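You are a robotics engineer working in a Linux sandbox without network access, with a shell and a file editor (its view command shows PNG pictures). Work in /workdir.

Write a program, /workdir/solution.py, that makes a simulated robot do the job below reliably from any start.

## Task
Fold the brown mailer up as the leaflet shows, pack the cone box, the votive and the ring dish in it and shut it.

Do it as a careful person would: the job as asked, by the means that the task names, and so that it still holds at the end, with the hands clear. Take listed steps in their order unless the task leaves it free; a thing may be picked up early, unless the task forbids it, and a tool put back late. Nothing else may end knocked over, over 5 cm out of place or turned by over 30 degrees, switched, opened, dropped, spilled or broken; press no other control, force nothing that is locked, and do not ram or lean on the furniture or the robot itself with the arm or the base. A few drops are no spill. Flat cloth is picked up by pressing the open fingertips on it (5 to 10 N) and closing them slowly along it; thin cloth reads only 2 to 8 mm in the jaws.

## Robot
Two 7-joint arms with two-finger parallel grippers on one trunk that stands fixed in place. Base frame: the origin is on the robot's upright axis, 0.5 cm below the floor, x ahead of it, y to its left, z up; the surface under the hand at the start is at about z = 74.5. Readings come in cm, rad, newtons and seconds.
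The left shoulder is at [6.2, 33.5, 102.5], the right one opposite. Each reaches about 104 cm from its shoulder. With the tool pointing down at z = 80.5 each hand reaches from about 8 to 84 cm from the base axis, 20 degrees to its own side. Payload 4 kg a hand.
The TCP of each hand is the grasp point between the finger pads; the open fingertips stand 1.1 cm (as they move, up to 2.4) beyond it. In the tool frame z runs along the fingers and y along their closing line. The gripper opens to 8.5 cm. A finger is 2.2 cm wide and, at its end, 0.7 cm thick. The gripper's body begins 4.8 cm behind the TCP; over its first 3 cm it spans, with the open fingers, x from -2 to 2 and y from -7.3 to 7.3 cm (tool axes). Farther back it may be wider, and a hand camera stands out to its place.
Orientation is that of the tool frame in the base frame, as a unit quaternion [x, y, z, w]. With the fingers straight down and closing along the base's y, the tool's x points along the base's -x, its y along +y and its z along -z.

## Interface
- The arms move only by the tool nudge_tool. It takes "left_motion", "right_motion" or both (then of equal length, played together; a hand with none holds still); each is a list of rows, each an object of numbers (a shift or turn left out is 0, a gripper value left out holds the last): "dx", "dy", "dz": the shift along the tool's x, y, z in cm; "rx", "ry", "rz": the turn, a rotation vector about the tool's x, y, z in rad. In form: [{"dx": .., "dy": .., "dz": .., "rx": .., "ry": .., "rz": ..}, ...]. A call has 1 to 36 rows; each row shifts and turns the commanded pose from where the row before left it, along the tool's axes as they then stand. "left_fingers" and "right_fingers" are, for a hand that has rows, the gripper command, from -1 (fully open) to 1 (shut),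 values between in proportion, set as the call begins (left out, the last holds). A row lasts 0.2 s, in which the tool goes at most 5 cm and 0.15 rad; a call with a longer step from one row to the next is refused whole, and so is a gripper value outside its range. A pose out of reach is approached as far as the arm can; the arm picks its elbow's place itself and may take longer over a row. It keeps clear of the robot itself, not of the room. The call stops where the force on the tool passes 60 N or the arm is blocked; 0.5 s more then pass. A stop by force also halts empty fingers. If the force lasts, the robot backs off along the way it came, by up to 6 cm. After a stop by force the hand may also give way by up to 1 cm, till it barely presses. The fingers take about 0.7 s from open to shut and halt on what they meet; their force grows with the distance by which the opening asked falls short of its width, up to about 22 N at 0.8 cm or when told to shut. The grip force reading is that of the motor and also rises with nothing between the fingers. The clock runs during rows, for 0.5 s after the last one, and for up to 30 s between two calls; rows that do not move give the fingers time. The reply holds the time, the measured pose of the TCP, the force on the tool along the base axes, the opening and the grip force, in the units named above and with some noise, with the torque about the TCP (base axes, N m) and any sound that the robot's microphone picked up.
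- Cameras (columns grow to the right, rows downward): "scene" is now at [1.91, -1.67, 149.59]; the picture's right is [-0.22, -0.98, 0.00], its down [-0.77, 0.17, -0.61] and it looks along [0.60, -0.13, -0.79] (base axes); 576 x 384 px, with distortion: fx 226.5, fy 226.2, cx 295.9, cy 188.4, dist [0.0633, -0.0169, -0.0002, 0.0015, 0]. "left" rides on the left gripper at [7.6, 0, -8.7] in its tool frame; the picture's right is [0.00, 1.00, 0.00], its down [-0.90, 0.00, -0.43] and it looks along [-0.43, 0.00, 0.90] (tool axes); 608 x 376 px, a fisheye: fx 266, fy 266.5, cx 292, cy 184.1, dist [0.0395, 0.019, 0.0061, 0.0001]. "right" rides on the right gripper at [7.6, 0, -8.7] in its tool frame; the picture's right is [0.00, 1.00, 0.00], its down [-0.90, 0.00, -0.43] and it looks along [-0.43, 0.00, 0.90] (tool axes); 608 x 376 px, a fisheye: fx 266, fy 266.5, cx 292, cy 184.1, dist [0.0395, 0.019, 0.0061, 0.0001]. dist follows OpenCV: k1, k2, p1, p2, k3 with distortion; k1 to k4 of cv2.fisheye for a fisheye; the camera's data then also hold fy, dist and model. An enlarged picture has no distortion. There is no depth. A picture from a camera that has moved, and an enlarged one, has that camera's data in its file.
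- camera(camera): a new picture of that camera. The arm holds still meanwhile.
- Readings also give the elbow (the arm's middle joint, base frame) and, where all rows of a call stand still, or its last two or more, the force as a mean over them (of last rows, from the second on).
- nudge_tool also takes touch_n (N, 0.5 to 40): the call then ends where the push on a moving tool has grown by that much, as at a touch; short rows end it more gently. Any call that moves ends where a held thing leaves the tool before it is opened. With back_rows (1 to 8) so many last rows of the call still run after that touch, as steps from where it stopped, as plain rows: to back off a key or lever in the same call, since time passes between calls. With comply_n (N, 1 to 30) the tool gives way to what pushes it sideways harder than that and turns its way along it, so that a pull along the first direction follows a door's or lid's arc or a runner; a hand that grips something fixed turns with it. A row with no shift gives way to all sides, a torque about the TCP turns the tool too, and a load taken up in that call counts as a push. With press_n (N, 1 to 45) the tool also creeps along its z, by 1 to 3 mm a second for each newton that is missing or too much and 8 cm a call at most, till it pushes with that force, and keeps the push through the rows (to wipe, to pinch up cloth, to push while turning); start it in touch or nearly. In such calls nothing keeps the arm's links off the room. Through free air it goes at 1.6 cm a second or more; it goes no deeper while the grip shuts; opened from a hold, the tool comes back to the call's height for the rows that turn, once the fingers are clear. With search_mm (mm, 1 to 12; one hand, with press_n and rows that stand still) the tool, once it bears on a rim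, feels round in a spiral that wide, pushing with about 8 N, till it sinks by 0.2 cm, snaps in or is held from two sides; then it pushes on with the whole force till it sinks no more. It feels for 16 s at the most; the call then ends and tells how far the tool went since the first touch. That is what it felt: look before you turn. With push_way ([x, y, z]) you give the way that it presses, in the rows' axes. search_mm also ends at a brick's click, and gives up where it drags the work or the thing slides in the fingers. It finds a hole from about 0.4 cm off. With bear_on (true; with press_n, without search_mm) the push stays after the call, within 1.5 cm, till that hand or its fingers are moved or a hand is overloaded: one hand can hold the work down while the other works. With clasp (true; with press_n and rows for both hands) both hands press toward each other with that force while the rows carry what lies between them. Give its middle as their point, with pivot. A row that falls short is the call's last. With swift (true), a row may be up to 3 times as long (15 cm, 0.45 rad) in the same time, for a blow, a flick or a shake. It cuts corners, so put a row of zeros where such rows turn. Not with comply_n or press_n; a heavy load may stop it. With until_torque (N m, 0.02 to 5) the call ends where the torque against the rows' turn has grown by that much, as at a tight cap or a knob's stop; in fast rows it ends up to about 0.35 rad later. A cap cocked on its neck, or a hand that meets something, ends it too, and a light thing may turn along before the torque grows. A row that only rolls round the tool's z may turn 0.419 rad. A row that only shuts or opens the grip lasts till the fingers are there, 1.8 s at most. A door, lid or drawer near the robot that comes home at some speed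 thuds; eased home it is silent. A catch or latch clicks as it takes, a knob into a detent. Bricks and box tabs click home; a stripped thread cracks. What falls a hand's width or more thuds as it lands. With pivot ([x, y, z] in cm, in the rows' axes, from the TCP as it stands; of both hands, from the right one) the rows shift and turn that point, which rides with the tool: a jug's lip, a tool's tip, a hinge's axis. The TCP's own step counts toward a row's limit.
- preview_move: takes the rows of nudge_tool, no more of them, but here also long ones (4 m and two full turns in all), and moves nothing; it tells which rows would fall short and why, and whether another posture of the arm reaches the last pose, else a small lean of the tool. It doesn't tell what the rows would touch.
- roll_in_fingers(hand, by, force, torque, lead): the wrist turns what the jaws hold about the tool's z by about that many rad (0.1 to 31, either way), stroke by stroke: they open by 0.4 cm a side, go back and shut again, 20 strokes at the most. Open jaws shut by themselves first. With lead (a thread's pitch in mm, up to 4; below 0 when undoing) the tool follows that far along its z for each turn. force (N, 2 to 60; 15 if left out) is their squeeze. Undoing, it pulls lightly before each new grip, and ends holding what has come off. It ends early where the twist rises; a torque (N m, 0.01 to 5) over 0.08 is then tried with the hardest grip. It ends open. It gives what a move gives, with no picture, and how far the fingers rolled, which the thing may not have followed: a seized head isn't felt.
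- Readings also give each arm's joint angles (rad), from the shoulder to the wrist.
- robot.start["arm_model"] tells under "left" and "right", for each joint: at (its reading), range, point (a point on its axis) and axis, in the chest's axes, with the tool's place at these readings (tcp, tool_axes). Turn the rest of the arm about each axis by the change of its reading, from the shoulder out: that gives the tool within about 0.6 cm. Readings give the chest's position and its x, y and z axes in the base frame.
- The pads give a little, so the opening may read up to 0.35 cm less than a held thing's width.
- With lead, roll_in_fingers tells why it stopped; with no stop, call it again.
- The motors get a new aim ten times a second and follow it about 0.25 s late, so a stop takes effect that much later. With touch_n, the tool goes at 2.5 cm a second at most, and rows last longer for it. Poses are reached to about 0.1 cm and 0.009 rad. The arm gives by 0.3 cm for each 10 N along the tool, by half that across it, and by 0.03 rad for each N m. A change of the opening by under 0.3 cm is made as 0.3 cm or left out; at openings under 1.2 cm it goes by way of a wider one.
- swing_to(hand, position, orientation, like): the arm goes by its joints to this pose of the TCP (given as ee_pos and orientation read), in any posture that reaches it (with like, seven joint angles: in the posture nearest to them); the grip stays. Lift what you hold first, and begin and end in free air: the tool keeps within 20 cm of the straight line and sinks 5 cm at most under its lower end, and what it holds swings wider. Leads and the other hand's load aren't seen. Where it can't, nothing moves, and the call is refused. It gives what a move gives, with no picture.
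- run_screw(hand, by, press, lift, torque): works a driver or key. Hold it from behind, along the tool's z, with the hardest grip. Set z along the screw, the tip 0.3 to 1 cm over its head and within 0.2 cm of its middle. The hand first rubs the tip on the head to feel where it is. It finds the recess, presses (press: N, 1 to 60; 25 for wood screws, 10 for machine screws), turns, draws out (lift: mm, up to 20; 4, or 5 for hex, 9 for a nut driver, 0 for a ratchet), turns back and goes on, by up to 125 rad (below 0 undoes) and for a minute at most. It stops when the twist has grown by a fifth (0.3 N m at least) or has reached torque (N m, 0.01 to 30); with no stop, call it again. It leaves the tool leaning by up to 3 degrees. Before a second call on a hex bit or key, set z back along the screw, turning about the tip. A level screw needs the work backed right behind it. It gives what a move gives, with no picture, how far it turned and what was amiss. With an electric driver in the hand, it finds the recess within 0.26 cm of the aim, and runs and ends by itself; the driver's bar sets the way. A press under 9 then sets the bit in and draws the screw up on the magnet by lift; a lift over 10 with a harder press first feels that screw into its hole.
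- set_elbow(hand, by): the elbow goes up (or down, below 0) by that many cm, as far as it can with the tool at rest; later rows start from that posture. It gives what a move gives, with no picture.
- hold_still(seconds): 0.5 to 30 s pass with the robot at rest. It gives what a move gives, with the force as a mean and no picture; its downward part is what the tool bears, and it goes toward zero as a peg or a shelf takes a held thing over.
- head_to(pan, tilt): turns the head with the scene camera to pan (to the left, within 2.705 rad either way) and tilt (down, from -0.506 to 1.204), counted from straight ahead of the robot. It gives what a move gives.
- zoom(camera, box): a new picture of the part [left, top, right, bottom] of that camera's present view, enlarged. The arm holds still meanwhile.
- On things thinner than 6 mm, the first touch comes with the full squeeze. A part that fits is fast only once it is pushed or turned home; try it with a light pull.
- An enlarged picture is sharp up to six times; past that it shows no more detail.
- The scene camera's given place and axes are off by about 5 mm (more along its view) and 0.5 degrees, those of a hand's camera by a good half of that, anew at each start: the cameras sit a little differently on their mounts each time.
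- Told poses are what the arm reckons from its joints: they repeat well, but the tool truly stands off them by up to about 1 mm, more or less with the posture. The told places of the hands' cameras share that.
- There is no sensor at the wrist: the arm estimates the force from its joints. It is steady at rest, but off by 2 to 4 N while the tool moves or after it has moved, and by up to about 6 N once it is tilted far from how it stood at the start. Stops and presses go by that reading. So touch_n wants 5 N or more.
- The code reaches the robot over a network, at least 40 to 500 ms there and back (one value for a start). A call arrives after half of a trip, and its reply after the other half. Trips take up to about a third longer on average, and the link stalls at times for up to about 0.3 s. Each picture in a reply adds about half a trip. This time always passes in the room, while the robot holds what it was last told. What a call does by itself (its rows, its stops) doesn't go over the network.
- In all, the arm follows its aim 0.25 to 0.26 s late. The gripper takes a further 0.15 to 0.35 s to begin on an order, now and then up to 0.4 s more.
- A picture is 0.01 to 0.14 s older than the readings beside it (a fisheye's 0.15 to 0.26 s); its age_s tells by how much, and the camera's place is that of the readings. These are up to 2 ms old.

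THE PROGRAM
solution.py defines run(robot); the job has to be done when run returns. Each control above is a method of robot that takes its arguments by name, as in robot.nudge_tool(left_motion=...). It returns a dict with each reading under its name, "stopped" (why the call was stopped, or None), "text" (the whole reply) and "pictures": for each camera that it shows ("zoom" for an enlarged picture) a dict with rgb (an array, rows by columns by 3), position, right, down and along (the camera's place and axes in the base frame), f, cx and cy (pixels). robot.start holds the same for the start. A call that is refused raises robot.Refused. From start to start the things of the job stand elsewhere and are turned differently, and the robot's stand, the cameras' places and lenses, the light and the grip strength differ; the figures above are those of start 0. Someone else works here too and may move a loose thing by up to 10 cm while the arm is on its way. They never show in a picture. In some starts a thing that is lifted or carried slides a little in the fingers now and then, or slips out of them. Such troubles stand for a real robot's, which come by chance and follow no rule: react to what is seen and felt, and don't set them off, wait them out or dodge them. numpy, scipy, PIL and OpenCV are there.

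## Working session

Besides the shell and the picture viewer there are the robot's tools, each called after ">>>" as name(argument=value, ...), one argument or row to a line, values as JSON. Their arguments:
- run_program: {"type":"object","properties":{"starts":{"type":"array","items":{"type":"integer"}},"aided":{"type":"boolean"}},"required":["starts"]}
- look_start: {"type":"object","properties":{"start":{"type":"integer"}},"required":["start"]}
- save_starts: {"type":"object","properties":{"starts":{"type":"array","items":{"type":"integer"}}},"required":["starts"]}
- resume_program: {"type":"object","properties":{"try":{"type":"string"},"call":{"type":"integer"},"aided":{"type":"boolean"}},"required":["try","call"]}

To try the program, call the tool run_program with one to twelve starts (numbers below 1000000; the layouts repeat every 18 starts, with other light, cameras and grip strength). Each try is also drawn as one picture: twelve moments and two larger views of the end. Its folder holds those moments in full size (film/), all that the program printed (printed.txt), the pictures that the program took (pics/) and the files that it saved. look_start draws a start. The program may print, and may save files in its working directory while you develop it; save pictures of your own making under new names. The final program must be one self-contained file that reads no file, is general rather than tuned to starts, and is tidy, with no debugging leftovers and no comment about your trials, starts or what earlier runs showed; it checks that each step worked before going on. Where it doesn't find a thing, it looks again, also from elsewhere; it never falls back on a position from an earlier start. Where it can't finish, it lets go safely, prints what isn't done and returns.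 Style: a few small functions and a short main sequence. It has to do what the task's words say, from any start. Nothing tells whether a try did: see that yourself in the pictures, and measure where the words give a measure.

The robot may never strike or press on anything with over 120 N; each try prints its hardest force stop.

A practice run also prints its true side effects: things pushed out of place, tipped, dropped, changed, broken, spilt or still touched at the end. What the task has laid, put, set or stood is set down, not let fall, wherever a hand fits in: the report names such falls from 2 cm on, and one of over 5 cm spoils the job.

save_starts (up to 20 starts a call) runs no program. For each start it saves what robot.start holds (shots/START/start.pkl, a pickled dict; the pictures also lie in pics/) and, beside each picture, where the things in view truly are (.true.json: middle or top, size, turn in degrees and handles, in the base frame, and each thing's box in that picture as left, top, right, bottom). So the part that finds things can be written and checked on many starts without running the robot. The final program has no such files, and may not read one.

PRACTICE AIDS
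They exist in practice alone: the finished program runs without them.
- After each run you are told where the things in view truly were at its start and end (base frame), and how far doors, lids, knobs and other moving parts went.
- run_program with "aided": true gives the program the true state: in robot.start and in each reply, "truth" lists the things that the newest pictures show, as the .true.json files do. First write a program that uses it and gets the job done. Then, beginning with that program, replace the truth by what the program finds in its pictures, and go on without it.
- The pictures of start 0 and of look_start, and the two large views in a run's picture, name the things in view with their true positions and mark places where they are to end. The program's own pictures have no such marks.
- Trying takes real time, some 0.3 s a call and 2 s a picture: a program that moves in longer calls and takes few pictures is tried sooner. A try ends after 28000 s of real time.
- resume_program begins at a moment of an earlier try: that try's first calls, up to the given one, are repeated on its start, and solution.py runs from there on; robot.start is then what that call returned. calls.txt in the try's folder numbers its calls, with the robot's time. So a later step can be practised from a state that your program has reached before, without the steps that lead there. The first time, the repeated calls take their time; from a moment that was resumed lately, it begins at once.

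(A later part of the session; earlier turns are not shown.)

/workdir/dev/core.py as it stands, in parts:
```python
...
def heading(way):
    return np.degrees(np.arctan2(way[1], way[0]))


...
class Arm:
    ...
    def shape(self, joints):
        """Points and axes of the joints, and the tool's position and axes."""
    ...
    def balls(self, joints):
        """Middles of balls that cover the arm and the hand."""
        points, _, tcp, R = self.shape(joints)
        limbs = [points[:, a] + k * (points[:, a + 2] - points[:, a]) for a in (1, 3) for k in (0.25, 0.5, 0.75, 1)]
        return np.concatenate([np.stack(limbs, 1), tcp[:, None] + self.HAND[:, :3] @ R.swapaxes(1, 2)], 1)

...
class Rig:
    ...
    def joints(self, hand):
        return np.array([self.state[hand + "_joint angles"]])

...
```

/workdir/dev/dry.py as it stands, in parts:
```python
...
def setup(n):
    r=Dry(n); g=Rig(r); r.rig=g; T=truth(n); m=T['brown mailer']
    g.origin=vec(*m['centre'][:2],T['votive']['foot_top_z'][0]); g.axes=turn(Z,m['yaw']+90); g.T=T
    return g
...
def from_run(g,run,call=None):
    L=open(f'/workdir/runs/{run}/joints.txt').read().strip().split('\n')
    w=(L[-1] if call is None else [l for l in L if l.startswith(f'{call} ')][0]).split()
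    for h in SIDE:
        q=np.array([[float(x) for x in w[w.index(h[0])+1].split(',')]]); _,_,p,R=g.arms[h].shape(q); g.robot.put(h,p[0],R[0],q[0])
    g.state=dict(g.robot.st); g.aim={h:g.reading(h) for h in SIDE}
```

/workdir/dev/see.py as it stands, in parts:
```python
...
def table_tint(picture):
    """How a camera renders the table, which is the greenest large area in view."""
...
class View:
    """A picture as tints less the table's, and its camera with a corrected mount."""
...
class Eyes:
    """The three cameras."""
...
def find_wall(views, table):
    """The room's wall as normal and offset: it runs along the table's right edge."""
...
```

```bash
cd /workdir; cat dev/see.py; cat dev/pack.py; cat dev/spy.py; cat dev/t7.py
```

```text
# ---------------------------------------------------------------- seeing

CAMERAS = "left", "right", "scene"
CARD, TEAL, PURPLE, YELLOW = (0.35, -0.15), (-0.35, 0.12), (0.29, 0.36), (0.38, -0.54)


def mirrored(*half):
    return np.array([(u, -v) for u, v in half] + list(half[::-1]))


def regular(corners, radius):
    angles = np.arange(corners) * 2 * np.pi / corners
    return radius * np.c_[np.cos(angles), np.sin(angles)]


Shape = namedtuple("Shape", "name outline height tint symmetry")
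BLANK = Shape("flat mailer", mirrored(
    (-12.3, 1), (-12.3, 9.2), (-12, 12.4), (-10.6, 14.85), (-6.4, 14.85), (-6.4, 15.7), (-5.97, 15.7), (-5.68, 22.2),
    (5.68, 22.2), (5.97, 15.7), (6.4, 15.7), (6.4, 14.85), (10.6, 14.85), (12, 12.4), (12.35, 8.5), (13.2, 10.3),
    (14.8, 11.9), (17.6, 13.6), (21.75, 13.6), (23.65, 8.5), (24.3, 7.95), (28.6, 7.95), (29.8, 6.8)), 0.3, CARD, 360)
RIGHT_SIDE = Shape("right side", BLANK.outline[4:12], 0.3, CARD, 360)
BOX = Shape("mailer", mirrored((-6.35, 9.73), (6.35, 9.73)), 6.4, CARD, 180)
CONE_BOX = Shape("cone box", mirrored((-2, 3.5), (2, 3.5)), 2.0, TEAL, 180)
VOTIVE = Shape("votive", regular(24, 2.7), 2.2, PURPLE, 30)
RING_DISH = Shape("ring dish", regular(6, 3.1), 1.8, YELLOW, 60)


def tints(picture):
    """Per pixel: the logarithms of red and of blue over green, which shadows leave alone."""
    logs = np.log(cv2.GaussianBlur(np.float32(picture["rgb"]), (0, 0), 0.9) + 4)
    return logs[..., [0, 2]] - logs[..., [1]]


def table_tint(picture):
    """How a camera renders the table, which is the greenest large area in view."""
    pixels = tints(picture).reshape(-1, 2)
    tint = np.median(pixels[pixels @ (2, 1) <= np.percentile(pixels @ (2, 1), 7)], 0)
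    for _ in range(3):
        tint = np.median(pixels[np.linalg.norm(pixels - tint, axis=1) < 0.1], 0)
    return tint


class View:
    """A picture as tints less the table's, and its camera with a corrected mount."""

    def __init__(self, camera, picture, mount, table):
        self.camera, self.picture, self.mount, self.tints = camera, picture, mount, tints(picture) - table

    def place(self):
        axes = np.array([self.picture[key] for key in ("right", "down", "along")]).T
        return self.picture["position"] + axes @ self.mount[:3], axes @ Rotation.from_rotvec(self.mount[3:]).as_matrix()

    def pixels(self, points):
        lens, (position, axes) = self.picture, self.place()
        seen = (points - position) @ axes
        flat = seen[..., :2] / np.maximum(seen[..., 2:], 1e-3)
        radius, k = np.linalg.norm(flat, axis=-1, keepdims=True) + 1e-9, np.r_[lens.get("dist", ()), np.zeros(4)]
        if lens.get("model") == "fisheye":
            flat = flat * np.arctan(radius) / radius * np.polyval([*k[3::-1], 1], np.arctan(radius) ** 2)
        else:
            flat = flat * np.polyval([*k[1::-1], 1], np.minimum(radius, 1.6) ** 2)
        return flat * (lens["f"], lens.get("fy", lens["f"])) + (lens["cx"], lens["cy"])

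    def shows(self, points, tint):
        """Per point: near 1 where the picture has this tint, near -1 where it shows the table, else 0."""
        where = np.moveaxis(self.pixels(points), -1, 0)[::-1]
        red, blue = (ndimage.map_coordinates(self.tints[..., i], where, order=1, cval=9) for i in (0, 1))
        size = np.hypot(*tint)
        along, off = (red * tint[0] + blue * tint[1]) / size, (red * tint[1] - blue * tint[0]) / size
        return np.clip(4 * along / size - 2, -1, 1) * ((np.abs(off) < 0.11) & (along > -0.14) & (along < 2.5 * size))


def placed(outline, pose):
    return pose[0] + np.c_[outline, np.zeros(len(outline))] @ pose[1].T


def grid(cell, z):
    """Points all over the area that the arms reach."""
    x, y = np.mgrid[5:115:cell, -80:80:cell]
    return np.dstack([x, y, 0 * x + z])


def search(views, shape, middle, radius=100.0):
    """The rough pose of a thing on the table round a point, and how well it matches there."""
    cell, lettering = (1.0, 1) if shape is BLANK else (0.45, 5)
    points = grid(cell, middle[2])
    top = sum(ndimage.grey_closing(view.shows(points + 0.7 * shape.height * Z, shape.tint), lettering) for view in views)
    half, found = int(np.linalg.norm(shape.outline, axis=1).max() / cell) + 6, []
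    for yaw in range(-shape.symmetry // 2, shape.symmetry // 2, 3):
        corners = placed(shape.outline / cell, (half, turn(Z, yaw)))[:, 1::-1]
        inside = cv2.fillPoly(np.zeros((2 * half + 1,) * 2, np.float32), [np.int32(corners.round())], 1)
        around = cv2.dilate(inside, np.ones((11, 11))) - cv2.dilate(inside, np.ones((3, 3)))
        within, without = (cv2.filter2D(np.float32(top.clip(-1, 1)), -1, mask / mask.sum()) for mask in (inside, around))
        match = within * (1 - without) / 2 * (np.linalg.norm(points - middle, axis=2) < radius)
        found.append((match.max(), match.argmax(), yaw))
    score, index, yaw = max(found)
    return (points.reshape(-1, 3)[index], turn(Z, yaw)), score


def edges(view, shape, pose, span):
    """Points of a thing's outline that the view shows against the table, the way that they are off, and how far."""
    corners = placed(shape.outline, pose)
    sides = [(a, b - a, int(np.linalg.norm(b - a) / 0.4)) for a, b in zip(corners, np.roll(corners, -1, 0))]
    points = np.array([a + (i + 0.5) / count * side for a, side, count in sides for i in range(count)])
    along = np.array([side / np.linalg.norm(side) for _, side, count in sides for _ in range(count)])
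    out, eye = np.cross(along, Z), view.place()[0]
    points[np.sum((points - eye) * out, 1) > 0, 2] += shape.height
    steps = np.arange(-span - 0.5, span + 0.5, 0.04)
    profiles = view.shows(points[:, None] + steps[:, None] * out[:, None], shape.tint)
    contrast = ndimage.correlate1d(profiles, np.sign(np.arange(12, -13, -1)) / 24, mode="constant")
    normals = np.cross(points - eye, along)
    normals /= np.linalg.norm(normals, axis=1, keepdims=True)
    clear = contrast.max(1) > 0.6
    return points[clear], normals[clear], (steps[contrast.argmax(1)] * np.sum(normals * out, 1))[clear]


class Eyes:
    """The three cameras."""

    def __init__(self, robot):
        self.robot, self.mounts = robot, np.zeros((3, 6))
        self.tables = {camera: table_tint(robot.start["pictures"][camera]) for camera in CAMERAS}
        self.first = [self.view(camera, robot.start["pictures"][camera]) for camera in CAMERAS]

    def view(self, camera, picture):
        return View(camera, picture, self.mounts[CAMERAS.index(camera)], self.tables[camera])

    def look(self, *cameras):
        return [self.view(camera, self.robot.camera(camera=camera)["pictures"][camera]) for camera in cameras or CAMERAS]

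    def fit(self, views, shape, pose, mounts=False):
        """Refines a pose by the outline, on request also the cameras' mounts; counts the points that agree."""
        doubt = np.r_[10, 10, 1, mounts * np.kron([1, 1, 2], [0.25] * 3 + [0.004] * 3)]
        for span in (2, 1.2, 0.6, 0.6):
            lines, offs = [], []
            for view in views:
                (points, normals, off), (eye, axes) = edges(view, shape, pose, span), view.place()
                by_mount = np.kron(np.array(CAMERAS) == view.camera, np.c_[normals @ axes, np.cross(points - eye, normals) @ axes])
                lines += [np.c_[normals[:, :2], np.cross(points - pose[0], normals)[:, 2], -by_mount] * doubt]
                offs += [off]
            lines, offs, step = np.vstack(lines), np.concatenate(offs), np.zeros(len(doubt))
            for scale in np.geomspace(span, 0.12, 6):
                weighted = lines.T / (1 + ((offs - lines @ step) / scale) ** 2)
                step = np.linalg.solve(weighted @ lines + 0.3 * np.eye(len(doubt)), weighted @ offs)
            change = step * doubt
            pose = pose[0] + vec(*change[:2], 0), turn(Z, np.degrees(change[2])) @ pose[1]
            self.mounts += change[3:].reshape(3, 6)
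        return pose, np.sum(np.abs(offs - lines @ step) < 0.15)

    def best_fit(self, views, shape, guesses):
        return max((self.fit(views, shape, guess) for guess in guesses), key=lambda fit: fit[1])[0]


def bare(views, points):
    """Per point: whether any view shows the bare table there."""
    return np.min([view.shows(points, CARD) for view in views], 0) < -0.9


def find_wall(views, table):
    """The room's wall as normal and offset: it runs along the table's right edge."""
    points = grid(0.5, table)
    green, found = points[ndimage.binary_opening(bare(views, points), iterations=6)], []
    for yaw in range(-45, 46):
        distance = green @ turn(Z, yaw)[:, 1]
        found.append((np.sum(np.exp((distance.min() - distance) / 1.5)), yaw, distance.min()))
    _, yaw, offset = max(found)
    return turn(Z, yaw)[:, 1], offset - 1


# ---------------------------------------------------------------- packing

Good = namedtuple("Good", "shape slot rim leans gap")
GOODS = (Good(RING_DISH, (3.0, -4.3), 2.4, (35, 26, 44), 2.2), Good(VOTIVE, (3.3, 4.4), -2.25, (35, 26, 44), 2.4),
         Good(CONE_BOX, (-3.0, 0), 0, (13,), 8.5))
Plan = namedtuple("Plan", "hand pose grasp gap path")
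MAILER_BLOCKS = ((-6.4, -9.8, 0), (6.5, 9.8, 6.5)), ((5.5, -13.6, 8), (7, 13.6, 24))
LANE, CARRY = 22.0, 8.5


def clears_mailer(path):
    balls = np.array([p + Arm.HAND[:, :3] @ R.T for p, R in in_steps(path, 2.0)])
    return all((np.linalg.norm(balls - np.clip(balls, *block), axis=2) > Arm.HAND[:, 3]).all() for block in MAILER_BLOCKS)


def ways_in(good, lane, spots):
    """Grasps, openings and the way on from beside the box: into the thing's slot, or else to a handier spot on the table."""
    (u, v), gap, last = good.slot, good.gap, good.leans[0]
    v += good.rim
    steps = (-2.5, lane, CARRY, 13), (-2.5, v, CARRY, 13), ((2 * u - 2.5) / 3, v, 1.4, last), (u, v, 0.9, last)
    way = [tips_at((u, v, z + 1.1), tool(180, u=-lean), gap) for u, v, z, lean in steps]
    for lean in good.leans:
        yield tips_at((0, good.rim, 1.1), tool(180, u=-lean), gap), gap, way
    for lean, spin, (u, v) in product((10, -15, 30, 50), (0, 90, -90), spots):
        grasp = tips_at((0, 0, 1.1), turn(Z, spin) @ tool(180, u=-lean), 5.5)
        yield grasp, 8.5, [shifted(grasp, point) for point in ((u, lane, CARRY), (u, v, CARRY), (u, v, 0.9))]


def plans(good, point, yaw, spots):
    """Ways to fetch a thing round the lid, the plainest first."""
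    yaws = sorted((yaw + np.arange(0, 360, good.shape.symmetry) + 180) % 360 - 180, key=abs)
    hands = sorted(SIDE, key=lambda hand: -point[1] * SIDE[hand])
    for both_sides in zip(*[ways_in(good, SIDE[hand] * LANE, spots) for hand in hands]):
        for (grasp, gap, way), hand, a in product(both_sides, hands, yaws):
            pose = point, turn(Z, a)
            low = carried(pose, grasp)
            path = [low, shifted(low, CARRY * Z), shifted(low, vec(0, way[0][0][1] - low[0][1], CARRY)), *way]
            if abs(a) < 135 and clears_mailer(path[:4 if len(way) > 3 else 6]):
                yield Plan(hand, pose, grasp, gap, path)


def pick(rig, eyes, shape, plan):
    """Goes over a thing, looks at it closely and takes it unless it has moved off: a rim firmly, a whole thing gently."""
    hand, path = plan.hand, plan.path
    rig.reach(hand, plan.gap, *path[3:0:-1], *path)
    rig.move(hand, path[2], path[1])
    pose, count = eyes.fit(eyes.look(hand), shape, rig.to_base(plan.pose))
    point, R = rig.to_frame(pose)
    log('  close look', point, heading(R[:, 0]), count, 'planned', plan.pose[0], heading(plan.pose[1][:, 0]))
    if count > 15 and np.linalg.norm(point - plan.pose[0]) < 1.5:
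        grasp = carried((point, plan.pose[1] if shape is VOTIVE else R), plan.grasp)
        rig.move(hand, shifted(grasp, 2.4 * Z))
        rig.touch(hand, -2.4 * Z, step=0.3)
        if not rig.squeeze(hand, plan.gap - 1.2, 3, lambda: rig.holds(hand, 7)):
            rig.grip(hand, 0)


def put(rig, plan):
    """Carries what the hand holds along its way and sets it down; an empty hand stops short."""
    hand, path = plan.hand, plan.path
    for part in (path[1:4], path[4:5], path[5:]):
        rig.move(hand, *part, step=1.5)
        if not rig.holds(hand):
            return
    rig.touch(hand, -1.4 * Z)
    rig.grip(hand, rig.gap(hand) + 1.2)
    rig.shift(hand, -3 * path[-1][1][:, 2], step=1)
    rig.move(hand, path[4])
ARM_MODEL={'left': {'at': [0.35064, 0.42167, -0.35605, 1.3467, 0.14504, 1.39871, 2.43945], 'range': [[-3.05433, 3.05433], [-2.19911, 2.19911], [-3.05433, 3.05433], [0.03491, 2.53073], [-3.05433, 3.05433], [-2.04204, 2.04204], [-3.05433, 3.05433]], 'point': [[6.0, 33.0, -12.84], [6.18, 33.5, 0.0], [14.49, 31.15, 19.2], [22.18, 27.7, 38.48], [37.45, 13.93, 35.0], [45.41, 7.17, 33.19], [45.39, 7.15, 16.44]], 'axis': [[0.0, 0.0, -1.0], [0.3435, 0.9391, 0.0], [0.3844, -0.1406, 0.9124], [0.6207, 0.771, -0.1427], [0.7517, -0.6369, -0.1712], [0.6464, 0.763, -0.0003], [-0.0003, -0.0002, -1.0]], 'slides': [False, False, False, False, False, False, False], 'tcp': [45.39, 7.15, 2.24], 'tool_axes': [[-1.0, 0.0007, 0.0003], [0.0007, 1.0, -0.0002], [-0.0003, -0.0002, -1.0]]}, 'right': {'at': [0.63862, 0.41801, 1.27444, 1.50325, -0.39811, 1.51599, -2.50961], 'range': [[-3.05433, 3.05433], [-2.19911, 2.19911], [-3.05433, 3.05433], [0.03491, 2.53073], [-3.05433, 3.05433], [-2.04204, 2.04204], [-3.05433, 3.05433]], 'point': [[6.0, -33.0, -12.84], [6.32, -33.43, 0.0],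 [13.56, -28.85, 19.23], [20.75, -23.28, 38.2], [37.86, -35.12, 36.77], [46.39, -41.37, 36.17], [46.37, -41.35, 19.43]], 'axis': [[0.0, 0.0, 1.0], [-0.5961, 0.8029, 0.0], [-0.326, -0.242, -0.9139], [0.5277, 0.7555, -0.3883], [-0.8046, 0.5911, 0.0567], [0.592, 0.8059, -0.0013], [0.0023, 0.0, 1.0]], 'slides': [False, False, False, False, False, False, False], 'tcp': [46.33, -41.35, 5.22], 'tool_axes': [[-1.0, 0.0016, 0.0023], [0.0016, 1.0, 0.0], [-0.0023, 0.0, -1.0]]}}
import sys, time, traceback, json
np.set_printoptions(precision=2, suppress=True, linewidth=200)
LOG = open('log.txt', 'w'); JL = open('joints.txt', 'w')
def log(*a): print(*a, file=LOG, flush=True)
def f1(v, n=1): return ','.join(f'{x:.{n}f}'.replace('-0.0','0.0') if n==1 else f'{x:.{n}f}' for x in v)
class Spy:
    def __init__(s, robot, n=0):
        s._r = robot; s.start = dict(robot.start); s.start.setdefault('arm_model', ARM_MODEL); s.Refused = robot.Refused; s.n = n; s.rig = None
        s.T = {t['name']: t for t in s.start.get('truth') or []}; s.shown = {}; s.at = {}; s.scene = s.start['pictures'].get('scene')
        if 'left_ee_pos' not in s.start: s.start.update(s.hold_still(seconds=0.5))
    def __getattr__(s, name):
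        def call(**k):
            fr = [f for f in traceback.extract_stack() if f.name not in ('call','move','go','squeeze','touch','shift','grip','bear','wait','swing','rise','reach','<lambda>')][-1]
            try: r = getattr(s._r, name)(**k)
            except s.Refused as e:
                log('REFUSED', name, fr.name, str(e)[:300]); raise
            s.n += 1
            now = {t['name']: t for t in r.get('truth') or []}; s.T.update(now)
            if 'left_ee_pos' in r and s.rig:
                g = s.rig; old = g.state; g.state = r
                hs = [h for h in SIDE if h + '_motion' in k or k.get('hand') == h] or list(SIDE)
                A = {''.join(w[0] for w in n[13:].split()): round(t['now'], 1 if n.endswith('lid') and t['now'] > 85 else None) for n, t in sorted(now.items()) if 'now' in t}
                m = now.get('brown mailer')
                if m: A['M'] = f1(np.round(g.axes.T @ (np.array(m['centre']) - g.origin) * 4) / 4) + f"y{round(m['yaw'] + 90 - np.degrees(np.arctan2(g.axes[1,0], g.axes[0,0])))}t{m['tilt']}"
                for nm in ('votive', 'ring dish', 'cone box'):
                    if nm in now and np.linalg.norm(np.array(now[nm]['centre']) - s.at.setdefault(nm, np.array(now[nm]['centre']))) > 0.5: s.at[nm] = np.array(now[nm]['centre']); A[nm[:4]] = f1(g.axes.T @ (s.at[nm] - g.origin)) + f"t{now[nm].get('tilt')}"
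                ch = {a: b for a, b in A.items() if s.shown.get(a, 0) != b}; s.shown.update(A)
                tag = {'nudge_tool': 'T' if 'touch_n' in k else 'P' if 'press_n' in k else 'G' if any(h + '_fingers' in k for h in SIDE) else '', 'swing_to': 'S', 'hold_still': 'W'}.get(name, name)
                log(f"{s.n} {fr.name} {tag}", *[f"{h[0]}[{f1(g.tip(h))}]w{g.gap(h):.2f}/{r[h+'_grasp_force']:.0f} F[{f1(g.force(h),0)}]" for h in hs], *[f'{a}={b}' for a, b in ch.items()])
                print(s.n, fr.name, tag, *[f"{h[0]} {f1(r[h+'_joint angles'],2)} e {f1(r[h+'_elbow'],0)}" for h in SIDE], file=JL, flush=True)
                g.state = old
                extra = [l for l in r['text'].split('\n') if not l.startswith(('time_s', 'left_', 'right_', 'chest', 'head', 'left joints', 'right joints', 'truth', 'stops so far', 'hardest press')) and 'changed by as much' not in l and 'mean' not in l]
                if extra: log('   !', ' | '.join(extra)[:220])
            return r
        return call
def true_frame(g):
    T = g.robot.T; m = T['brown mailer']; c = np.array(m['centre'], float); a = m['yaw'] + 90
    g.origin = vec(c[0], c[1], T['votive']['foot_top_z'][0] if not g.origin[2] else g.origin[2]); g.axes = turn(Z, a)
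def begin(robot, n=0):
    spy = Spy(robot, n); g = Rig(spy); spy.rig = g
    if spy.T: true_frame(g)
    return g
def shot(g, at=(0, 0, 3), half=20):
    s = g.robot
    if s.scene is None: s.scene = s.camera(camera='scene')['pictures']['scene']
    c = s.scene; d = g.origin + g.axes @ np.array(at, float) - c['position']; zc = d @ c['along']
    x, y, w = c['cx'] + c['f'] * (d @ c['right']) / zc, c['cy'] + c['f'] * (d @ c['down']) / zc, c['f'] * half / zc
    s.zoom(camera='scene', box=[int(x - w), int(y - w / 1.5), int(x + w), int(y + w / 1.5)])
_run, _init = run, Rig.__init__
def _i(s, robot):
    _init(s, robot); robot.rig = s
    if robot.T and N0 == 0: s.true = vec(*robot.T['brown mailer']['centre']), turn(Z, robot.T['brown mailer']['yaw'] + 90)
Rig.__init__ = _i
def _t(s, text): Exception.__init__(s, text); log('Trouble:', text, '/'.join(f.name for f in traceback.extract_stack()[-6:-1]))
Trouble.__init__ = _t
def run(robot):
    g = begin(robot, N0)
    try: trial(g)
    except Exception: log('Error', traceback.format_exc()[-700:])

def trial(g):
    _run(g.robot)
    log('END', *[f'{a}={b}' for a, b in g.robot.shown.items()])
```

```bash
cd /workdir; cat dev/dry.py dev/dry2.py tmp/d7.py dev/d18; ls runs/082_start37; dev/l 82 37 | tail -22 | cut -c1-250
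```

```text
"""kinematic stand-in for the robot"""
import pickle, json, glob, sys, time
src = ''.join(open(f'/workdir/dev/{n}.py').read() for n in ('core','see','fold','pack','main') if glob.glob(f'/workdir/dev/{n}.py'))
exec(compile(src,'src','exec'))
np.set_printoptions(precision=2, suppress=True, linewidth=200)
def log(*a): pass
def truth(n):
    T={}
    for f in glob.glob(f'/workdir/shots/{n}/pics/*.true.json'):
        d=json.load(open(f)); d=d if isinstance(d,list) else d.get('things',d)
        for t in d: T[t['name']]=t
    return T
class Dry:
    class Refused(Exception): pass
    def __init__(s,n):
        s.start=pickle.load(open(f'/workdir/shots/{n}/start.pkl','rb')); s.st={k:v for k,v in s.start.items()}
        s.arms={h:Arm(s.start['arm_model'][h],vec(*s.start['chest position'])) for h in SIDE}; s.st['text']='click'; s.st['stopped']=None; s.rig=None; s.worst=99
    def put(s,h,p,R,q):
        s.st[h+'_ee_pos']=list(p); s.st[h+'_orientation']=list(Rotation.from_matrix(R).as_quat()); s.st[h+'_joint angles']=list(q)
    def nudge_tool(s,**k):
        s.st['stopped']=None
        for h in SIDE:
            if h+'_fingers' in k: s.st[h+'_gripper_width']=max(0.2,4.25*(1-k[h+'_fingers'])); s.st[h+'_grasp_force']=20
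            rs=k.get(h+'_motion',[])
            if 'touch_n' in k: rs=rs[:int(len(rs)*0.55)]; s.st['stopped']='force'
            for r in rs:
                p=vec(*s.st[h+'_ee_pos']); R=Rotation.from_quat(s.st[h+'_orientation']).as_matrix()
                d=[r.get(a,0) for a in ('dx','dy','dz','rx','ry','rz')]
                p=p+R@d[:3]; R=R@Rotation.from_rotvec(d[3:]).as_matrix()
                q,m=s.arms[h].solve((p,R),np.array([s.st[h+'_joint angles']]),3)
                s.put(h,p,R,q[0])
                w=s.rig.room(h,q)[0] if m[0]<0.02 else -20
                if w<s.worst:
                    import traceback
                    s.worst=w; s.why='/'.join([f.name for f in traceback.extract_stack()][-6:-3])+'.'+h[0]+' '+str(min(parts(s.rig,h,q).items(),key=lambda kv:np.ravel(kv[1])[0]))
        return dict(s.st)
    def swing_to(s,hand,position,orientation,like):
        s.st['stopped']=None; s.put(hand,position,Rotation.from_quat(orientation).as_matrix(),like); return dict(s.st)
    def hold_still(s,seconds): s.st['stopped']=None; return dict(s.st)
def parts(g,hand,joints):
    arm, other = g.arms[hand], OTHER[hand]
    balls, others = arm.balls(joints), g.arms[other].balls(g.joints(other))[0]
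    x, y, z = balls.transpose(2, 0, 1)
    D=cdist(balls.reshape(-1, 3), others) - Arm.RADII
    gaps = dict(wall=balls @ g.wall[0] - g.wall[1], mast=np.hypot(x + 2, y) - 8, bar=np.maximum(x - 14, z - 90), other=D.min(1).reshape(x.shape) - 1)
    out={k:(round((v-Arm.RADII).min(),1),int((v-Arm.RADII).argmin())) for k,v in gaps.items()}
    out['other']+=(int(D[out['other'][1]].argmin()),)
    out['play']=round(25*arm.play(joints)[0],1); return {k:tuple(map(float,v)) if isinstance(v,tuple) else float(v) for k,v in out.items()}
def explain(g,hand,path):
    route,room=g.route(hand,path); print('room',room)
    arm=g.arms[hand]; q=route[-1:]
    for j in route: print(' swing',j,parts(g,hand,j[None]))
    for i,pose in enumerate(in_steps([g.to_base(p) for p in path],4.0)):
        q,m=arm.solve(pose,q,2)
        if i%3==0: print(' path',q[0],m.round(3),parts(g,hand,q))
def setup(n):
    r=Dry(n); g=Rig(r); r.rig=g; T=truth(n); m=T['brown mailer']
    g.origin=vec(*m['centre'][:2],T['votive']['foot_top_z'][0]); g.axes=turn(Z,m['yaw']+90); g.T=T
    return g
def explain_rows(g,hand,path):
    arm=g.arms[hand]; q=g.joints(hand)
    for i,pose in enumerate(in_steps([g.to_base(p) for p in [g.pose(hand),*path]],4.0)):
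        q,m=arm.solve(pose,q,2)
        if i%2==0: print(' rows',q[0],m.round(3),parts(g,hand,q))

_reach=Rig.reach
VERB=[0]
def reach(self,hand,gap,*path):
    try: _reach(self,hand,gap,*path)
    except Trouble:
        if VERB[0]: explain(self,hand,[self.above(path[0]),*path,self.above(path[-1])])
        raise
Rig.reach=reach
def from_run(g,run,call=None):
    L=open(f'/workdir/runs/{run}/joints.txt').read().strip().split('\n')
    w=(L[-1] if call is None else [l for l in L if l.startswith(f'{call} ')][0]).split()
    for h in SIDE:
        q=np.array([[float(x) for x in w[w.index(h[0])+1].split(',')]]); _,_,p,R=g.arms[h].shape(q); g.robot.put(h,p[0],R[0],q[0])
    g.state=dict(g.robot.st); g.aim={h:g.reading(h) for h in SIDE}
exec(open('/workdir/dev/dry.py').read())
import traceback
R=[]; THR=1.5; ROOMS=[]
def reach(self, hand, gap, *path):
    self.rise(hand); self.grip(hand, gap)
    full=[self.above(path[0]), *path, self.above(path[-1])]
    route, room = self.route(hand, path); st=traceback.extract_stack(); name=st[-2].name if st[-2].name!='pry' else st[-3].name
    ROOMS.append((room,name.replace('fold_','')+'.'+hand[0]))
    if room<THR:
        arm=self.arms[hand]; q=route[-1:]; W=[(v if not isinstance(v,tuple) else v[0],'S'+k,v) for j in route for k,v in parts(self,hand,j[None]).items()]
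        for pose in in_steps([self.to_base(p) for p in full],4.0):
            q,m=arm.solve(pose,q,2); W+=[(v if not isinstance(v,tuple) else v[0],k,v) for k,v in parts(self,hand,q).items()]+([(-20,'miss',float(m[0].round(2)))] if m[0]>0.05 else [])
        R.append(f"{ROOMS[-1][1]} {room:.1f} {min(W,key=lambda w:w[0])[1:]};".replace('.0,',',').replace("'",''))
    for joints, position, axes in zip(route, *self.arms[hand].shape(route)[2:]):
        self.take(self.robot.swing_to(hand=hand, position=position.tolist(), like=joints.tolist(), orientation=Rotation.from_matrix(axes).as_quat().tolist()))
        self.aim[hand] = self.reading(hand)
    self.move(hand, path[0])
Rig.reach=reach
exec(open('/workdir/dev/dry2.py').read()); THR=0.5
def search(v,shape,mid,r=100): return (g.true,1) if shape is BLANK else (None,float(np.linalg.norm(vec(*g.T[shape.name]['centre'][:2])-mid[:2])<r))
def find(g,e,shape,views):
    if shape is BLANK: return g.true[0].copy(),g.true[1]
    t=g.T[shape.name]; return vec(*t['centre'][:2],g.origin[2]),turn(Z,t['yaw']+90*(shape is CONE_BOX))
Eyes.look=lambda s,*c: s.first
Eyes.fit=lambda s,v,sh,pose,**k:(pose,99)
def job(g,e):
    v=survey(g,e); a,b=(work_spot(g,v,c) for c in (SIDES_ROOM,LID_ROOM)); log('spot',(a[0],round(heading(a[1][:,0])))); fold_flat(g,e); fold_sides(g,e,a); pack(g,e); fold_lid(g,e,b); tip_lid(g,'left'); shut_lid(g,'left')
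def fold(rig,eyes,step,hand,*a): step(rig,hand)
_put,_pick=put,pick
def pick(g,e,shape,plan): g.cur=shape; return _pick(g,e,shape,plan) or True
def put(g,plan):
    _put(g,plan); P,Q=plan.path[-1]; Q=Q@plan.grasp[1].T; P=P-Q@plan.grasp[0]; p,Rr=g.to_base((P,Q)); g.T[g.cur.name]=dict(centre=p,yaw=heading(Rr[:,0])-90*(g.cur is CONE_BOX))
    if len(plan.path)==6: R.append(f'[{g.cur.name[:4]} {plan.hand[0]} {plan.pose[0][:2].round()} y{heading(plan.pose[1][:,0]):.0f} l{np.degrees(np.arccos(-plan.grasp[1][2,2])):.0f}'+(f' STAGE {P[:2].round()}]' if len(plan.path)==6 else ']'))
def log(*a):
    if a[0]=='spot': R.append(f'S{a[1][0][:2]}{a[1][1]}')
_bare=bare; _plans=plans; LAST=[]
def plans(*a): LAST[:]=a; return _plans(*a)
def cause(self,hand,path):
    route, room = self.route(hand, path); arm=self.arms[hand]; q=route[-1:]; W=[(v if not isinstance(v,tuple) else v[0],'S'+k,v) for j in route for k,v in parts(self,hand,j[None]).items()]
    for i,pose in enumerate(in_steps([self.to_base(p) for p in [self.above(path[0]), *path, self.above(path[-1])]],4.0)):
        q,m=arm.solve(pose,q,2); W+=[(v if not isinstance(v,tuple) else v[0],k+str(i),v) for k,v in parts(self,hand,q).items()]+([(-99+i,'miss'+str(i),0)] if m[0]>0.05 else [])
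    w=min(W,key=lambda w:w[0]); return f"{room:.0f}{w[1]}"+(f"b{w[2][1]:.0f}" if isinstance(w[2],tuple) else '')
for n in map(int,sys.argv[1:]):
    g=setup(n); g.true=g.origin.copy(),g.axes.copy(); T0=dict(g.T); R.clear(); t=time.time()
    def bare(views,P):
        L=(P-g.true[0])@g.true[1]
        return _bare(views,P) if P.ndim>2 else _bare(views,P)|np.array([cv2.pointPolygonTest(np.float32(1.08*BLANK.outline),(float(a),float(b)),False)>0 for a,b,_ in L])|np.any([(np.linalg.norm((P-T0[x.shape.name]['centre'])[:,:2],axis=1)<4.6)&(g.T[x.shape.name] is not T0[x.shape.name]) for x in GOODS],0)
    try: job(g,Eyes(g.robot))
    except Trouble as x: 
        P=list(_plans(*LAST)); R.append(f'FAIL {x} {LAST[1][:2].round()} y{LAST[2]:.0f} spots {len(LAST[3])} plans {len(P)}: '+' '.join(f"{p.hand[0]}{len(p.path)}:{cause(g,p.hand,p.path[3:0:-1]+p.path)}" for p in P[:10]))
    print(n,g.true[0][:2].round(),'>',g.origin[:2].round(),round(heading(g.axes[:,0])),*R,'worst %.1f %s'%(g.robot.worst,g.robot.why) if g.robot.worst<0 else '',flush=True)
#!/bin/bash
cd /workdir; export OMP_NUM_THREADS=1; python3 tmp/d7.py 0 1 2 3 4 5 6 7 8 > tmp/o0 2>&1 & python3 tmp/d7.py 9 10 11 12 13 14 15 16 17 > tmp/o1 2>&1; wait; cat tmp/o0 tmp/o1 | sed 's/\. / /g; s/\.\]/]/g; s/\[ */[/g; s/  */ /g'
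calls.txt
film
film.png
joints.txt
log.txt
pics
printed.txt
solution.py
228 fold_front_ear  r[-10.6,-11.7,2.0]w0.00/36 F[0,0,1] row=0
229 fold_front_ear  r[-2.2,-7.3,1.9]w0.00/36 F[-0,-3,1] fw=79 lbe=91 rfe=122
230 fold_front_ear  r[-3.3,-5.9,1.9]w0.00/36 F[1,-1,2] fw=75 rfe=143 M=-0.2,0.5,0.5y-2t1
231 fold_front_ear W l[2.1,9.5,0.6]w0.29/39 F[-2,2,29] r[-3.2,-5.9,1.9]w0.00/36 F[1,-1,2] fw=74 low=24 rfe=142
232 fold_front_ear  r[-3.2,-12.6,2.0]w0.00/36 F[1,0,1] rfe=83
233 fold_front_ear  r[-3.2,-12.1,17.2]w0.00/36 F[-1,-1,-0] lbe=92 low=28 M=-0.8,0.2,0.5y-3t1
   ! the right upper arm leant on something, up to 21 N | stopped in row 5 (right hand): the arm was blocked; the commanded pose is now the measured one
Trouble: the right hand was stopped: stopped in row 5 (right hand): the arm was blocked; the commanded pose is now the measured one fold/fold_front_ear/reach/rise/move
234 let_go  l[2.3,9.3,1.8]w0.29/39 F[-0,1,-0] bw=86 lbe=93 low=32 M=-0.2,0.2,1.2y-4t6
   ! the right upper arm leant on something, up to 9 N
235 let_go G l[2.4,9.3,1.9]w1.79/0 F[-1,-0,-1] bw=44 lbe=90 M=-1.2,0.2,0.2y-3t0
   ! the right upper arm leant on something, up to 7 N
236 let_go  l[2.5,9.3,28.1]w1.79/0 F[-1,1,-1] l=0
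   ! the right upper arm leant on something, up to 10 N
237 let_go  r[-3.0,-11.9,16.9]w0.00/36 F[-0,0,1]
   ! the right upper arm leant on something, up to 10 N
238 let_go G r[-3.0,-11.6,16.9]w1.48/0 F[-1,-1,1]
   ! the right upper arm leant on something, up to 20 N
239 let_go  r[-3.1,-11.1,18.4]w1.48/0 F[-0,-0,1]
   ! the right upper arm leant on something, up to 53 N | stopped in row 2 (right hand): the arm was blocked (upper arm on something outside); the commanded pose is now the measured one
Trouble: the right hand was stopped: stopped in row 2 (right hand): the arm was blocked (upper arm on something outside); the commanded pose is now the measured one run/withdraw/let_go/rise/move
END fw=74 lfe=88 liw=29 low=32 lwt=1 rbe=87 rlw=0 M=-1.2,0.2,0.2y-3t0 lbe=90 riw=0 row=0 rwt=0 rfe=83 bw=44 l=0 llw=0 tf=0
```

```bash
cd /workdir; for n in 37 38 50; do echo == $n; grep -n "leant" runs/082_start$n/log.txt | head -3 | cut -c1-160; c=$(grep -B1 "leant" runs/082_start$n/log.txt | head -1 | cut -d' ' -f1); grep -E "^($((c-2))|$((c-1))|$c) " runs/082_start$n/joints.txt; grep -E "^($((c-2))|$((c-1))|$c) " runs/082_start$n/log.txt; done; grep -l leant runs/*/log.txt | tr '\n' ' '
```

```text
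== 37
256:   ! the right upper arm leant on something, up to 21 N | stopped in row 5 (right hand): the arm was blocked; the commanded pose is now the measured one
259:   ! the right upper arm leant on something, up to 9 N
261:   ! the right upper arm leant on something, up to 7 N
231 fold_front_ear W l 0.77,0.81,0.09,1.70,0.22,0.45,2.16 e 28,12,131 r -0.31,1.08,-1.02,1.67,0.76,1.00,2.30 e 41,-45,123
232 fold_front_ear  l 0.77,0.81,0.08,1.70,0.22,0.45,2.16 e 28,12,131 r -0.43,0.82,-0.81,2.12,1.18,0.41,1.99 e 33,-46,132
233 fold_front_ear  l 0.77,0.81,0.07,1.70,0.22,0.46,2.16 e 28,12,131 r -0.71,0.65,-1.28,1.96,0.72,0.83,2.34 e 24,-50,136
231 fold_front_ear W l[2.1,9.5,0.6]w0.29/39 F[-2,2,29] r[-3.2,-5.9,1.9]w0.00/36 F[1,-1,2] fw=74 low=24 rfe=142
232 fold_front_ear  r[-3.2,-12.6,2.0]w0.00/36 F[1,0,1] rfe=83
233 fold_front_ear  r[-3.2,-12.1,17.2]w0.00/36 F[-1,-1,-0] lbe=92 low=28 M=-0.8,0.2,0.5y-3t1
== 38
396:   ! the right upper arm leant on something, up to 50 N
398:   ! the right upper arm leant on something, up to 55 N
400:   ! the right upper arm leant on something, up to 61 N | stopped in row 2 (right hand): the arm was blocked (upper arm on something outside); the commanded
357 pick  l 0.06,0.37,-0.23,1.42,-0.12,1.28,1.21 e 21,33,142 r -0.50,0.88,-0.26,1.66,-0.88,0.37,1.74 e 34,-49,130
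358 pick T l 0.06,0.37,-0.23,1.42,-0.12,1.28,1.21 e 21,33,142 r -0.52,0.92,-0.30,1.66,-0.89,0.33,1.79 e 34,-50,128
357 pick  r[11.7,-35.3,3.5]w2.18/0 F[-2,-1,0] ring=8.1,-33.8,0.9t0
358 pick T r[12.2,-34.7,2.4]w2.18/0 F[-2,-0,0] ring=6.7,-32.5,0.9t0
== 50
394:   ! the right upper arm leant on something, up to 129 N | stopped in row 3 (right hand): the arm was blocked (upper arm on something outside); the commande
397:   ! the right upper arm leant on something, up to 41 N
399:   ! the right upper arm leant on something, up to 11 N
355 pick  l 0.03,0.38,-0.21,1.38,-0.13,1.32,1.27 e 22,33,142 r -0.23,0.52,0.01,2.14,0.33,-0.14,-0.27 e 26,-38,139
357 pick  l 0.03,0.38,-0.22,1.38,-0.13,1.32,1.27 e 22,33,142 r -0.53,0.65,-0.23,2.13,0.69,-0.22,-0.19 e 28,-46,136
355 pick  r[2.0,-41.1,9.5]w2.20/0 F[-1,-0,1]
357 pick  r[1.9,-40.0,5.8]w2.20/0 F[-1,-0,-1]
runs/010_start0/log.txt runs/022_start0/log.txt runs/050_start0/log.txt runs/073_start36/log.txt runs/082_start37/log.txt runs/082_start38/log.txt runs/082_start50/log.txt 
```

View /workdir/runs/082_start37/film.png

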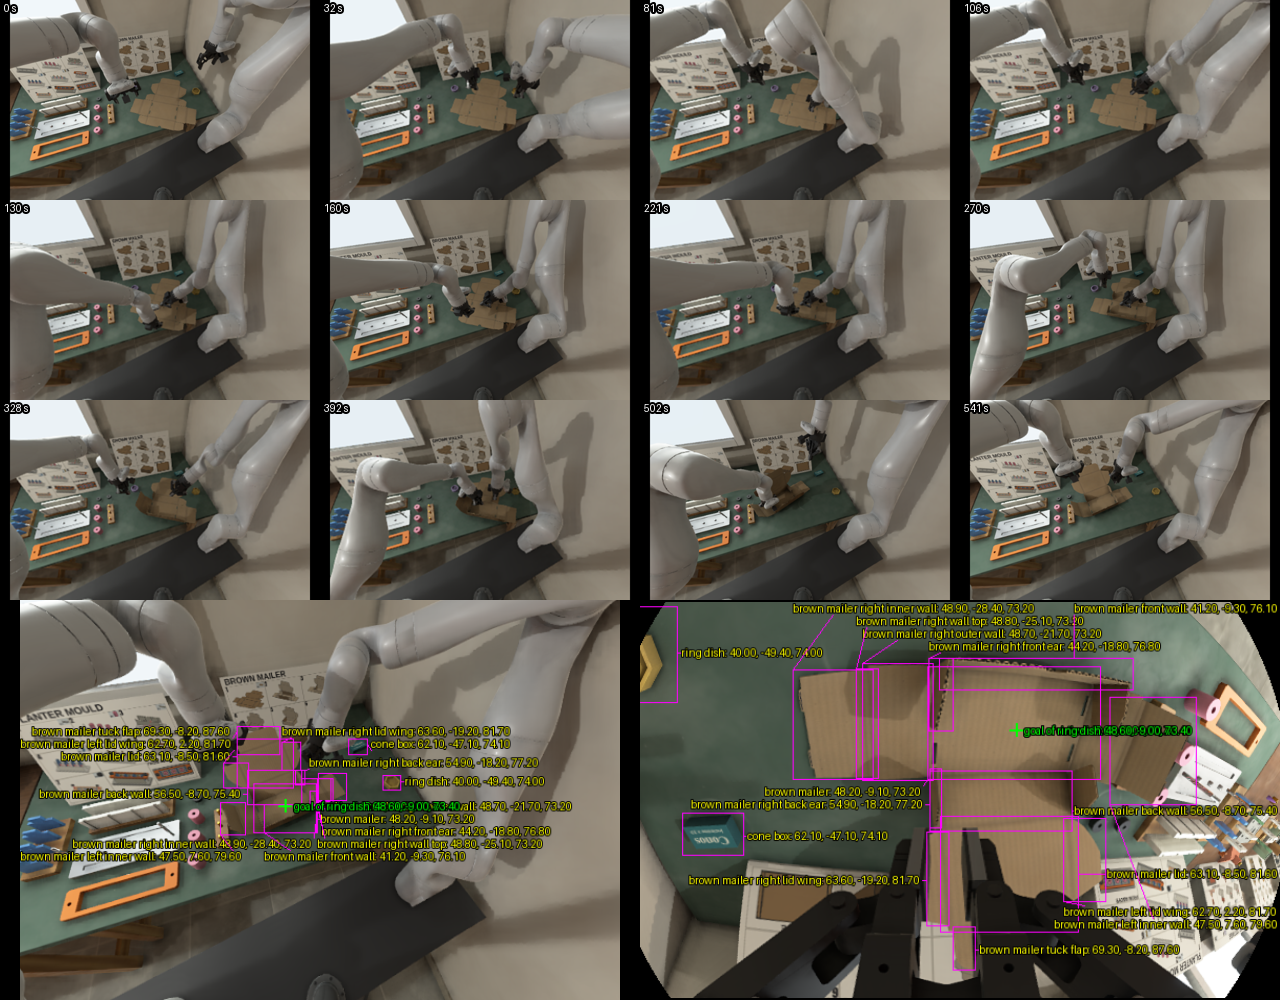

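```bash
cd /workdir; cat > tmp/w1.py <<'E'
exec(open('/workdir/dev/dry.py').read())
from PIL import Image
def load(f):
    d=json.load(open(f[:-4]+'.json')); d['rgb']=np.array(Image.open(f).convert('RGB')); 
    for k in ('position','right','down','along'): d[k]=np.array(d[k])
    return d
for st,call in ((37,233),(38,357),(50,357)):
    g=setup(st%18); e=Eyes(g.robot); w0=find_wall(e.first,g.origin[2])
    fs=sorted(glob.glob(f'runs/082_start{st}/pics/*.png'))[:8]
    print([f.split('/')[-1] for f in fs])
    V=[]
    for f in fs:
        cam=f.split('_')[-1][:-4]; p=load(f); V.append(View(cam,p,np.zeros(6),table_tint(p)))
    w=find_wall(V,g.origin[2])
    from_run(g,f'082_start{st}',call)
    b=g.arms['right'].balls(g.joints('right'))[0]
    print(st,'first',heading(w0[0])-90,w0[1],'run',heading(w[0])-90,w[1],'dist',(b@w[0]-w[1])[:8], 'elbow',b[3], 'shoulder', g.arms['right'].shape(g.joints('right'))[0][0,1]@w[0]-w[1])
    print({k:(np.round(t['centre']).tolist(),t.get('yaw')) for k,t in g.T.items() if 'mailer' not in k})
E
python3 tmp/w1.py; grep -B1 leant runs/073_start36/log.txt | cut -c1-150
```

```text
['000_left.png', '000_right.png', '000_scene.png', '014_left.png', '029_right.png', '042_left.png', '043_right.png', '044_scene.png']
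37 first -8.0 -52.60900118732441 run -9.0 -51.30464419204032 dist [15.79 12.42  9.05  5.68 11.79 17.9  24.01 30.12] elbow [ 24.28 -50.04 136.36] shoulder 19.167904629669188
{'cone box': ([62.0, -47.0, 75.0], -87.0), 'votive': ([62.0, -8.0, 75.0], -137.0), 'ring dish': ([40.0, -49.0, 74.0], 12.0)}
['000_left.png', '000_right.png', '000_scene.png', '020_left.png', '034_right.png', '045_left.png', '046_right.png', '047_scene.png']
38 first 2.0 -57.47986842161124 run 2.0 -58.450707040604556 dist [20.68 16.56 12.44  8.32  8.01  7.71  7.4   7.1 ] elbow [ 34.11 -48.97 129.42] shoulder 24.804668021009462
{'cone box': ([56.0, -46.0, 74.0], 127.0), 'votive': ([68.0, 9.0, 74.0], 174.0), 'ring dish': ([70.0, -42.0, 74.0], -87.0)}
['000_left.png', '000_right.png', '000_scene.png', '017_left.png', '028_right.png', '036_left.png', '037_right.png', '038_scene.png']
50 first -6.0 -49.24181939698908 run -6.0 -49.50314055515821 dist [14.2  11.58  8.96  6.34  6.8   7.25  7.7   8.15] elbow [ 27.59 -46.3  136.06] shoulder 16.82109219755568
{'cone box': ([48.0, -44.0, 75.0], -47.0), 'votive': ([74.0, -0.0, 75.0], 149.0), 'ring dish': ([59.0, -47.0, 75.0], 133.0), 'drain pin': ([55.0, 16.0, 77.0], -96.0)}
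421 fold_flap  l[2.9,5.9,16.8]w0.33/24 F[-2,3,5] fw=90 l=0 tf=119 M=0.0,0.2,0.5y-1t1
   ! the left forearm leant on something, up to 33 N
422 fold_flap W l[2.8,5.8,16.8]w0.33/24 F[-2,1,5] r[-6.1,-5.3,0.7]w0.33/24 F[1,-2,5] l=1 tf=118 M=0.0,0.0,0.5y-1t1
   ! the left forearm leant on something, up to 44 N | stopped (left hand): the arm was blocked (forearm on something outside); the commanded pose is 
423 pinch G l[2.6,5.9,16.8]w0.33/24 F[-2,1,5] M=0.0,0.0,0.5y0t1
   ! the left forearm leant on something, up to 10 N
424 fold_flap  l[2.7,5.9,20.0]w0.33/24 F[-1,0,3] l=-1 tf=69 M=0.0,0.0,0.5y-1t2
   ! the left forearm leant on something, up to 8 N
```

```bash
cd /workdir; for n in 42 58; do dev/l 82 $n | grep -v "^   room" | tail -16 | head -11 | cut -c1-200; done; dev/l 82 71 | tail -26 | head -21 | cut -c1-200
```

```text
196 fold_front_ear  r[-10.6,-6.1,5.0]w0.00/21 F[-1,2,1] M=0.0,0.2,0.2y-1t0
197 fold_front_ear  r[-7.4,-6.1,5.0]w0.00/20 F[-2,1,-0] fw=89 M=0.0,0.5,0.2y-1t0
198 fold_front_ear  r[-9.9,-6.0,5.1]w0.00/20 F[1,1,1] fw=80
199 fold_front_ear  r[-9.9,-6.2,27.1]w0.00/21 F[-0,3,2] M=0.0,0.2,0.2y-1t0
  check fold_front_ear -1.00
201 pry S r[-1.0,-24.2,27.0]w0.00/21 F[-1,1,2]
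202 pry  r[-1.1,-24.2,2.1]w0.00/21 F[-1,2,7] bw=88 M=0.2,0.5,0.2y0t0
   ! stopped in row 7 (right hand): the force on the tool passed its limit at 100 N (the readings are from after the stop); the commanded pose is now the measured one
Trouble: the right hand was stopped: stopped in row 7 (right hand): the force on the tool passed its limit at 100 N (the readings are from after the stop); the commanded pose is now the measured one f
203 let_go  l[2.4,8.9,1.8]w0.28/21 F[-1,1,0] bw=82 M=0.2,0.2,0.8y-1t6
204 let_go G l[2.3,8.8,1.8]w1.80/0 F[0,0,-0] bw=44 fw=79 lbe=93 M=0.0,0.0,0.2y-1t0
106 crease W l[8.9,6.5,2.1]w0.00/17 F[-2,3,-1] r[3.1,2.5,1.0]w0.00/17 F[5,-4,44] lbe=156
107 crease  l[8.9,14.0,3.7]w0.00/20 F[-2,2,1] lbe=91
108 crease  l[8.9,14.1,11.0]w0.00/20 F[-1,1,-0]
  check fold_back_ear -1.00
112 pry S l[4.1,19.0,11.1]w0.00/19 F[0,1,-1] M=0.0,-0.2,0.2y0t0
113 pry S l[-1.0,24.2,11.0]w0.00/19 F[0,1,-0]
114 pry  l[-1.0,24.1,2.2]w0.00/17 F[-3,1,4]
   ! stopped in row 4 (left hand): the force on the tool passed its limit at 60 N (the readings are from after the stop); the commanded pose is now the measured one
Trouble: the left hand was stopped: stopped in row 4 (left hand): the force on the tool passed its limit at 60 N (the readings are from after the stop); the commanded pose is now the measured one fold
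115 let_go  l[-1.0,24.1,2.2]w0.00/17 F[-3,0,5]
116 let_go G l[-1.1,24.1,2.3]w1.48/0 F[-2,-1,-1]
   room 3.1 2 [ 0.74  0.56 -0.2   1.71 -0.07  0.82 -0.36]
37 pry S l[-7.3,12.0,16.4]w0.00/29 F[-0,-1,-1]
38 pry S l[-14.3,2.0,11.0]w0.00/29 F[-1,-2,0]
39 pry  l[-14.3,2.0,0.7]w0.00/29 F[-1,-1,0]
40 pry T l[-14.2,1.9,0.1]w0.00/29 F[-1,-1,-1]
41 pry  l[-13.3,2.1,0.2]w0.00/26 F[-4,-3,-1]
42 pry  l[-13.4,2.0,0.1]w0.00/26 F[0,-2,2]
  edge 0.03 z -0.02 bite 0.15 missing 19.1
43 pry  l[-13.4,2.0,0.1]w0.00/26 F[-9,-2,5]
  edge 0.03 z -0.02 bite 0.65 missing 9.9
44 pry  l[-13.3,2.0,0.1]w0.00/26 F[-15,-0,8]
  edge 0.01 z -0.01 bite 1.14 missing 4.2
45 pry  l[-13.0,2.0,0.1]w0.00/26 F[-13,-1,6] M=0.2,0.0,0.2y0t0
  edge -0.04 z -0.01 bite 1.36 missing 6.3
46 pry  l[-12.9,1.9,0.1]w0.00/26 F[-19,-2,10] M=0.5,0.0,0.2y1t0
  edge -0.17 z 0.00 bite 1.67 missing 0.2
47 pry  l[-12.5,1.9,0.5]w0.00/29 F[-2,-4,-1] fw=1 M=1.0,0.2,0.2y0t0
   ! stopped in row 10 (right hand): the force on the tool passed its limit at 60 N (the readings are from after the stop); the commanded pose is now the measured one
Trouble: the left hand was stopped: stopped in row 10 (right hand): the force on the tool passed its limit at 60 N (the readings are from after the stop); the commanded pose is now the measured one fo
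48 let_go  l[-13.0,1.8,0.6]w0.00/29 F[-0,-2,-0] M=0.5,0.0,0.2y0t0
49 let_go G l[-13.0,1.8,0.6]w1.48/0 F[-0,-2,-0]
```

```bash
cd /workdir; ls runs/082_start42/film runs/082_start58/pics | tr '\n' ' '; python3 - <<'E'
from PIL import Image
a=Image.open('runs/082_start42/film.png').crop((0,600,1280,1000)); b=Image.open('runs/082_start58/film.png').crop((0,600,1280,1000))
W=Image.new('RGB',(1280,800)); W.paste(a,(0,0)); W.paste(b,(0,400)); W.save('tmp/a.png')
E
```

```text
runs/082_start42/film: 00_0s.png 01_42s.png 02_86s.png 03_114s.png 04_147s.png 05_181s.png 06_217s.png 07_261s.png 08_323s.png 09_379s.png 10_485s.png 11_567s.png  runs/082_start58/pics: 000_left.json 000_left.png 000_right.json 000_right.png 000_scene.json 000_scene.png 016_left.json 016_left.png 029_right.json 029_right.png 040_left.json 040_left.png 041_right.json 041_right.png 042_scene.json 042_scene.png 050_left.json 050_left.png 051_right.json 051_right.png 052_scene.json 052_scene.png 075_left.json 075_left.png 076_right.json 076_right.png 077_scene.json 077_scene.png 097_left.json 097_left.png 098_right.json 098_right.png 099_scene.json 099_scene.png 114_left.json 114_left.png 115_right.json 115_right.png 116_scene.json 116_scene.png 134_left.json 134_left.png 135_right.json 135_right.png 136_scene.json 136_scene.png 
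```

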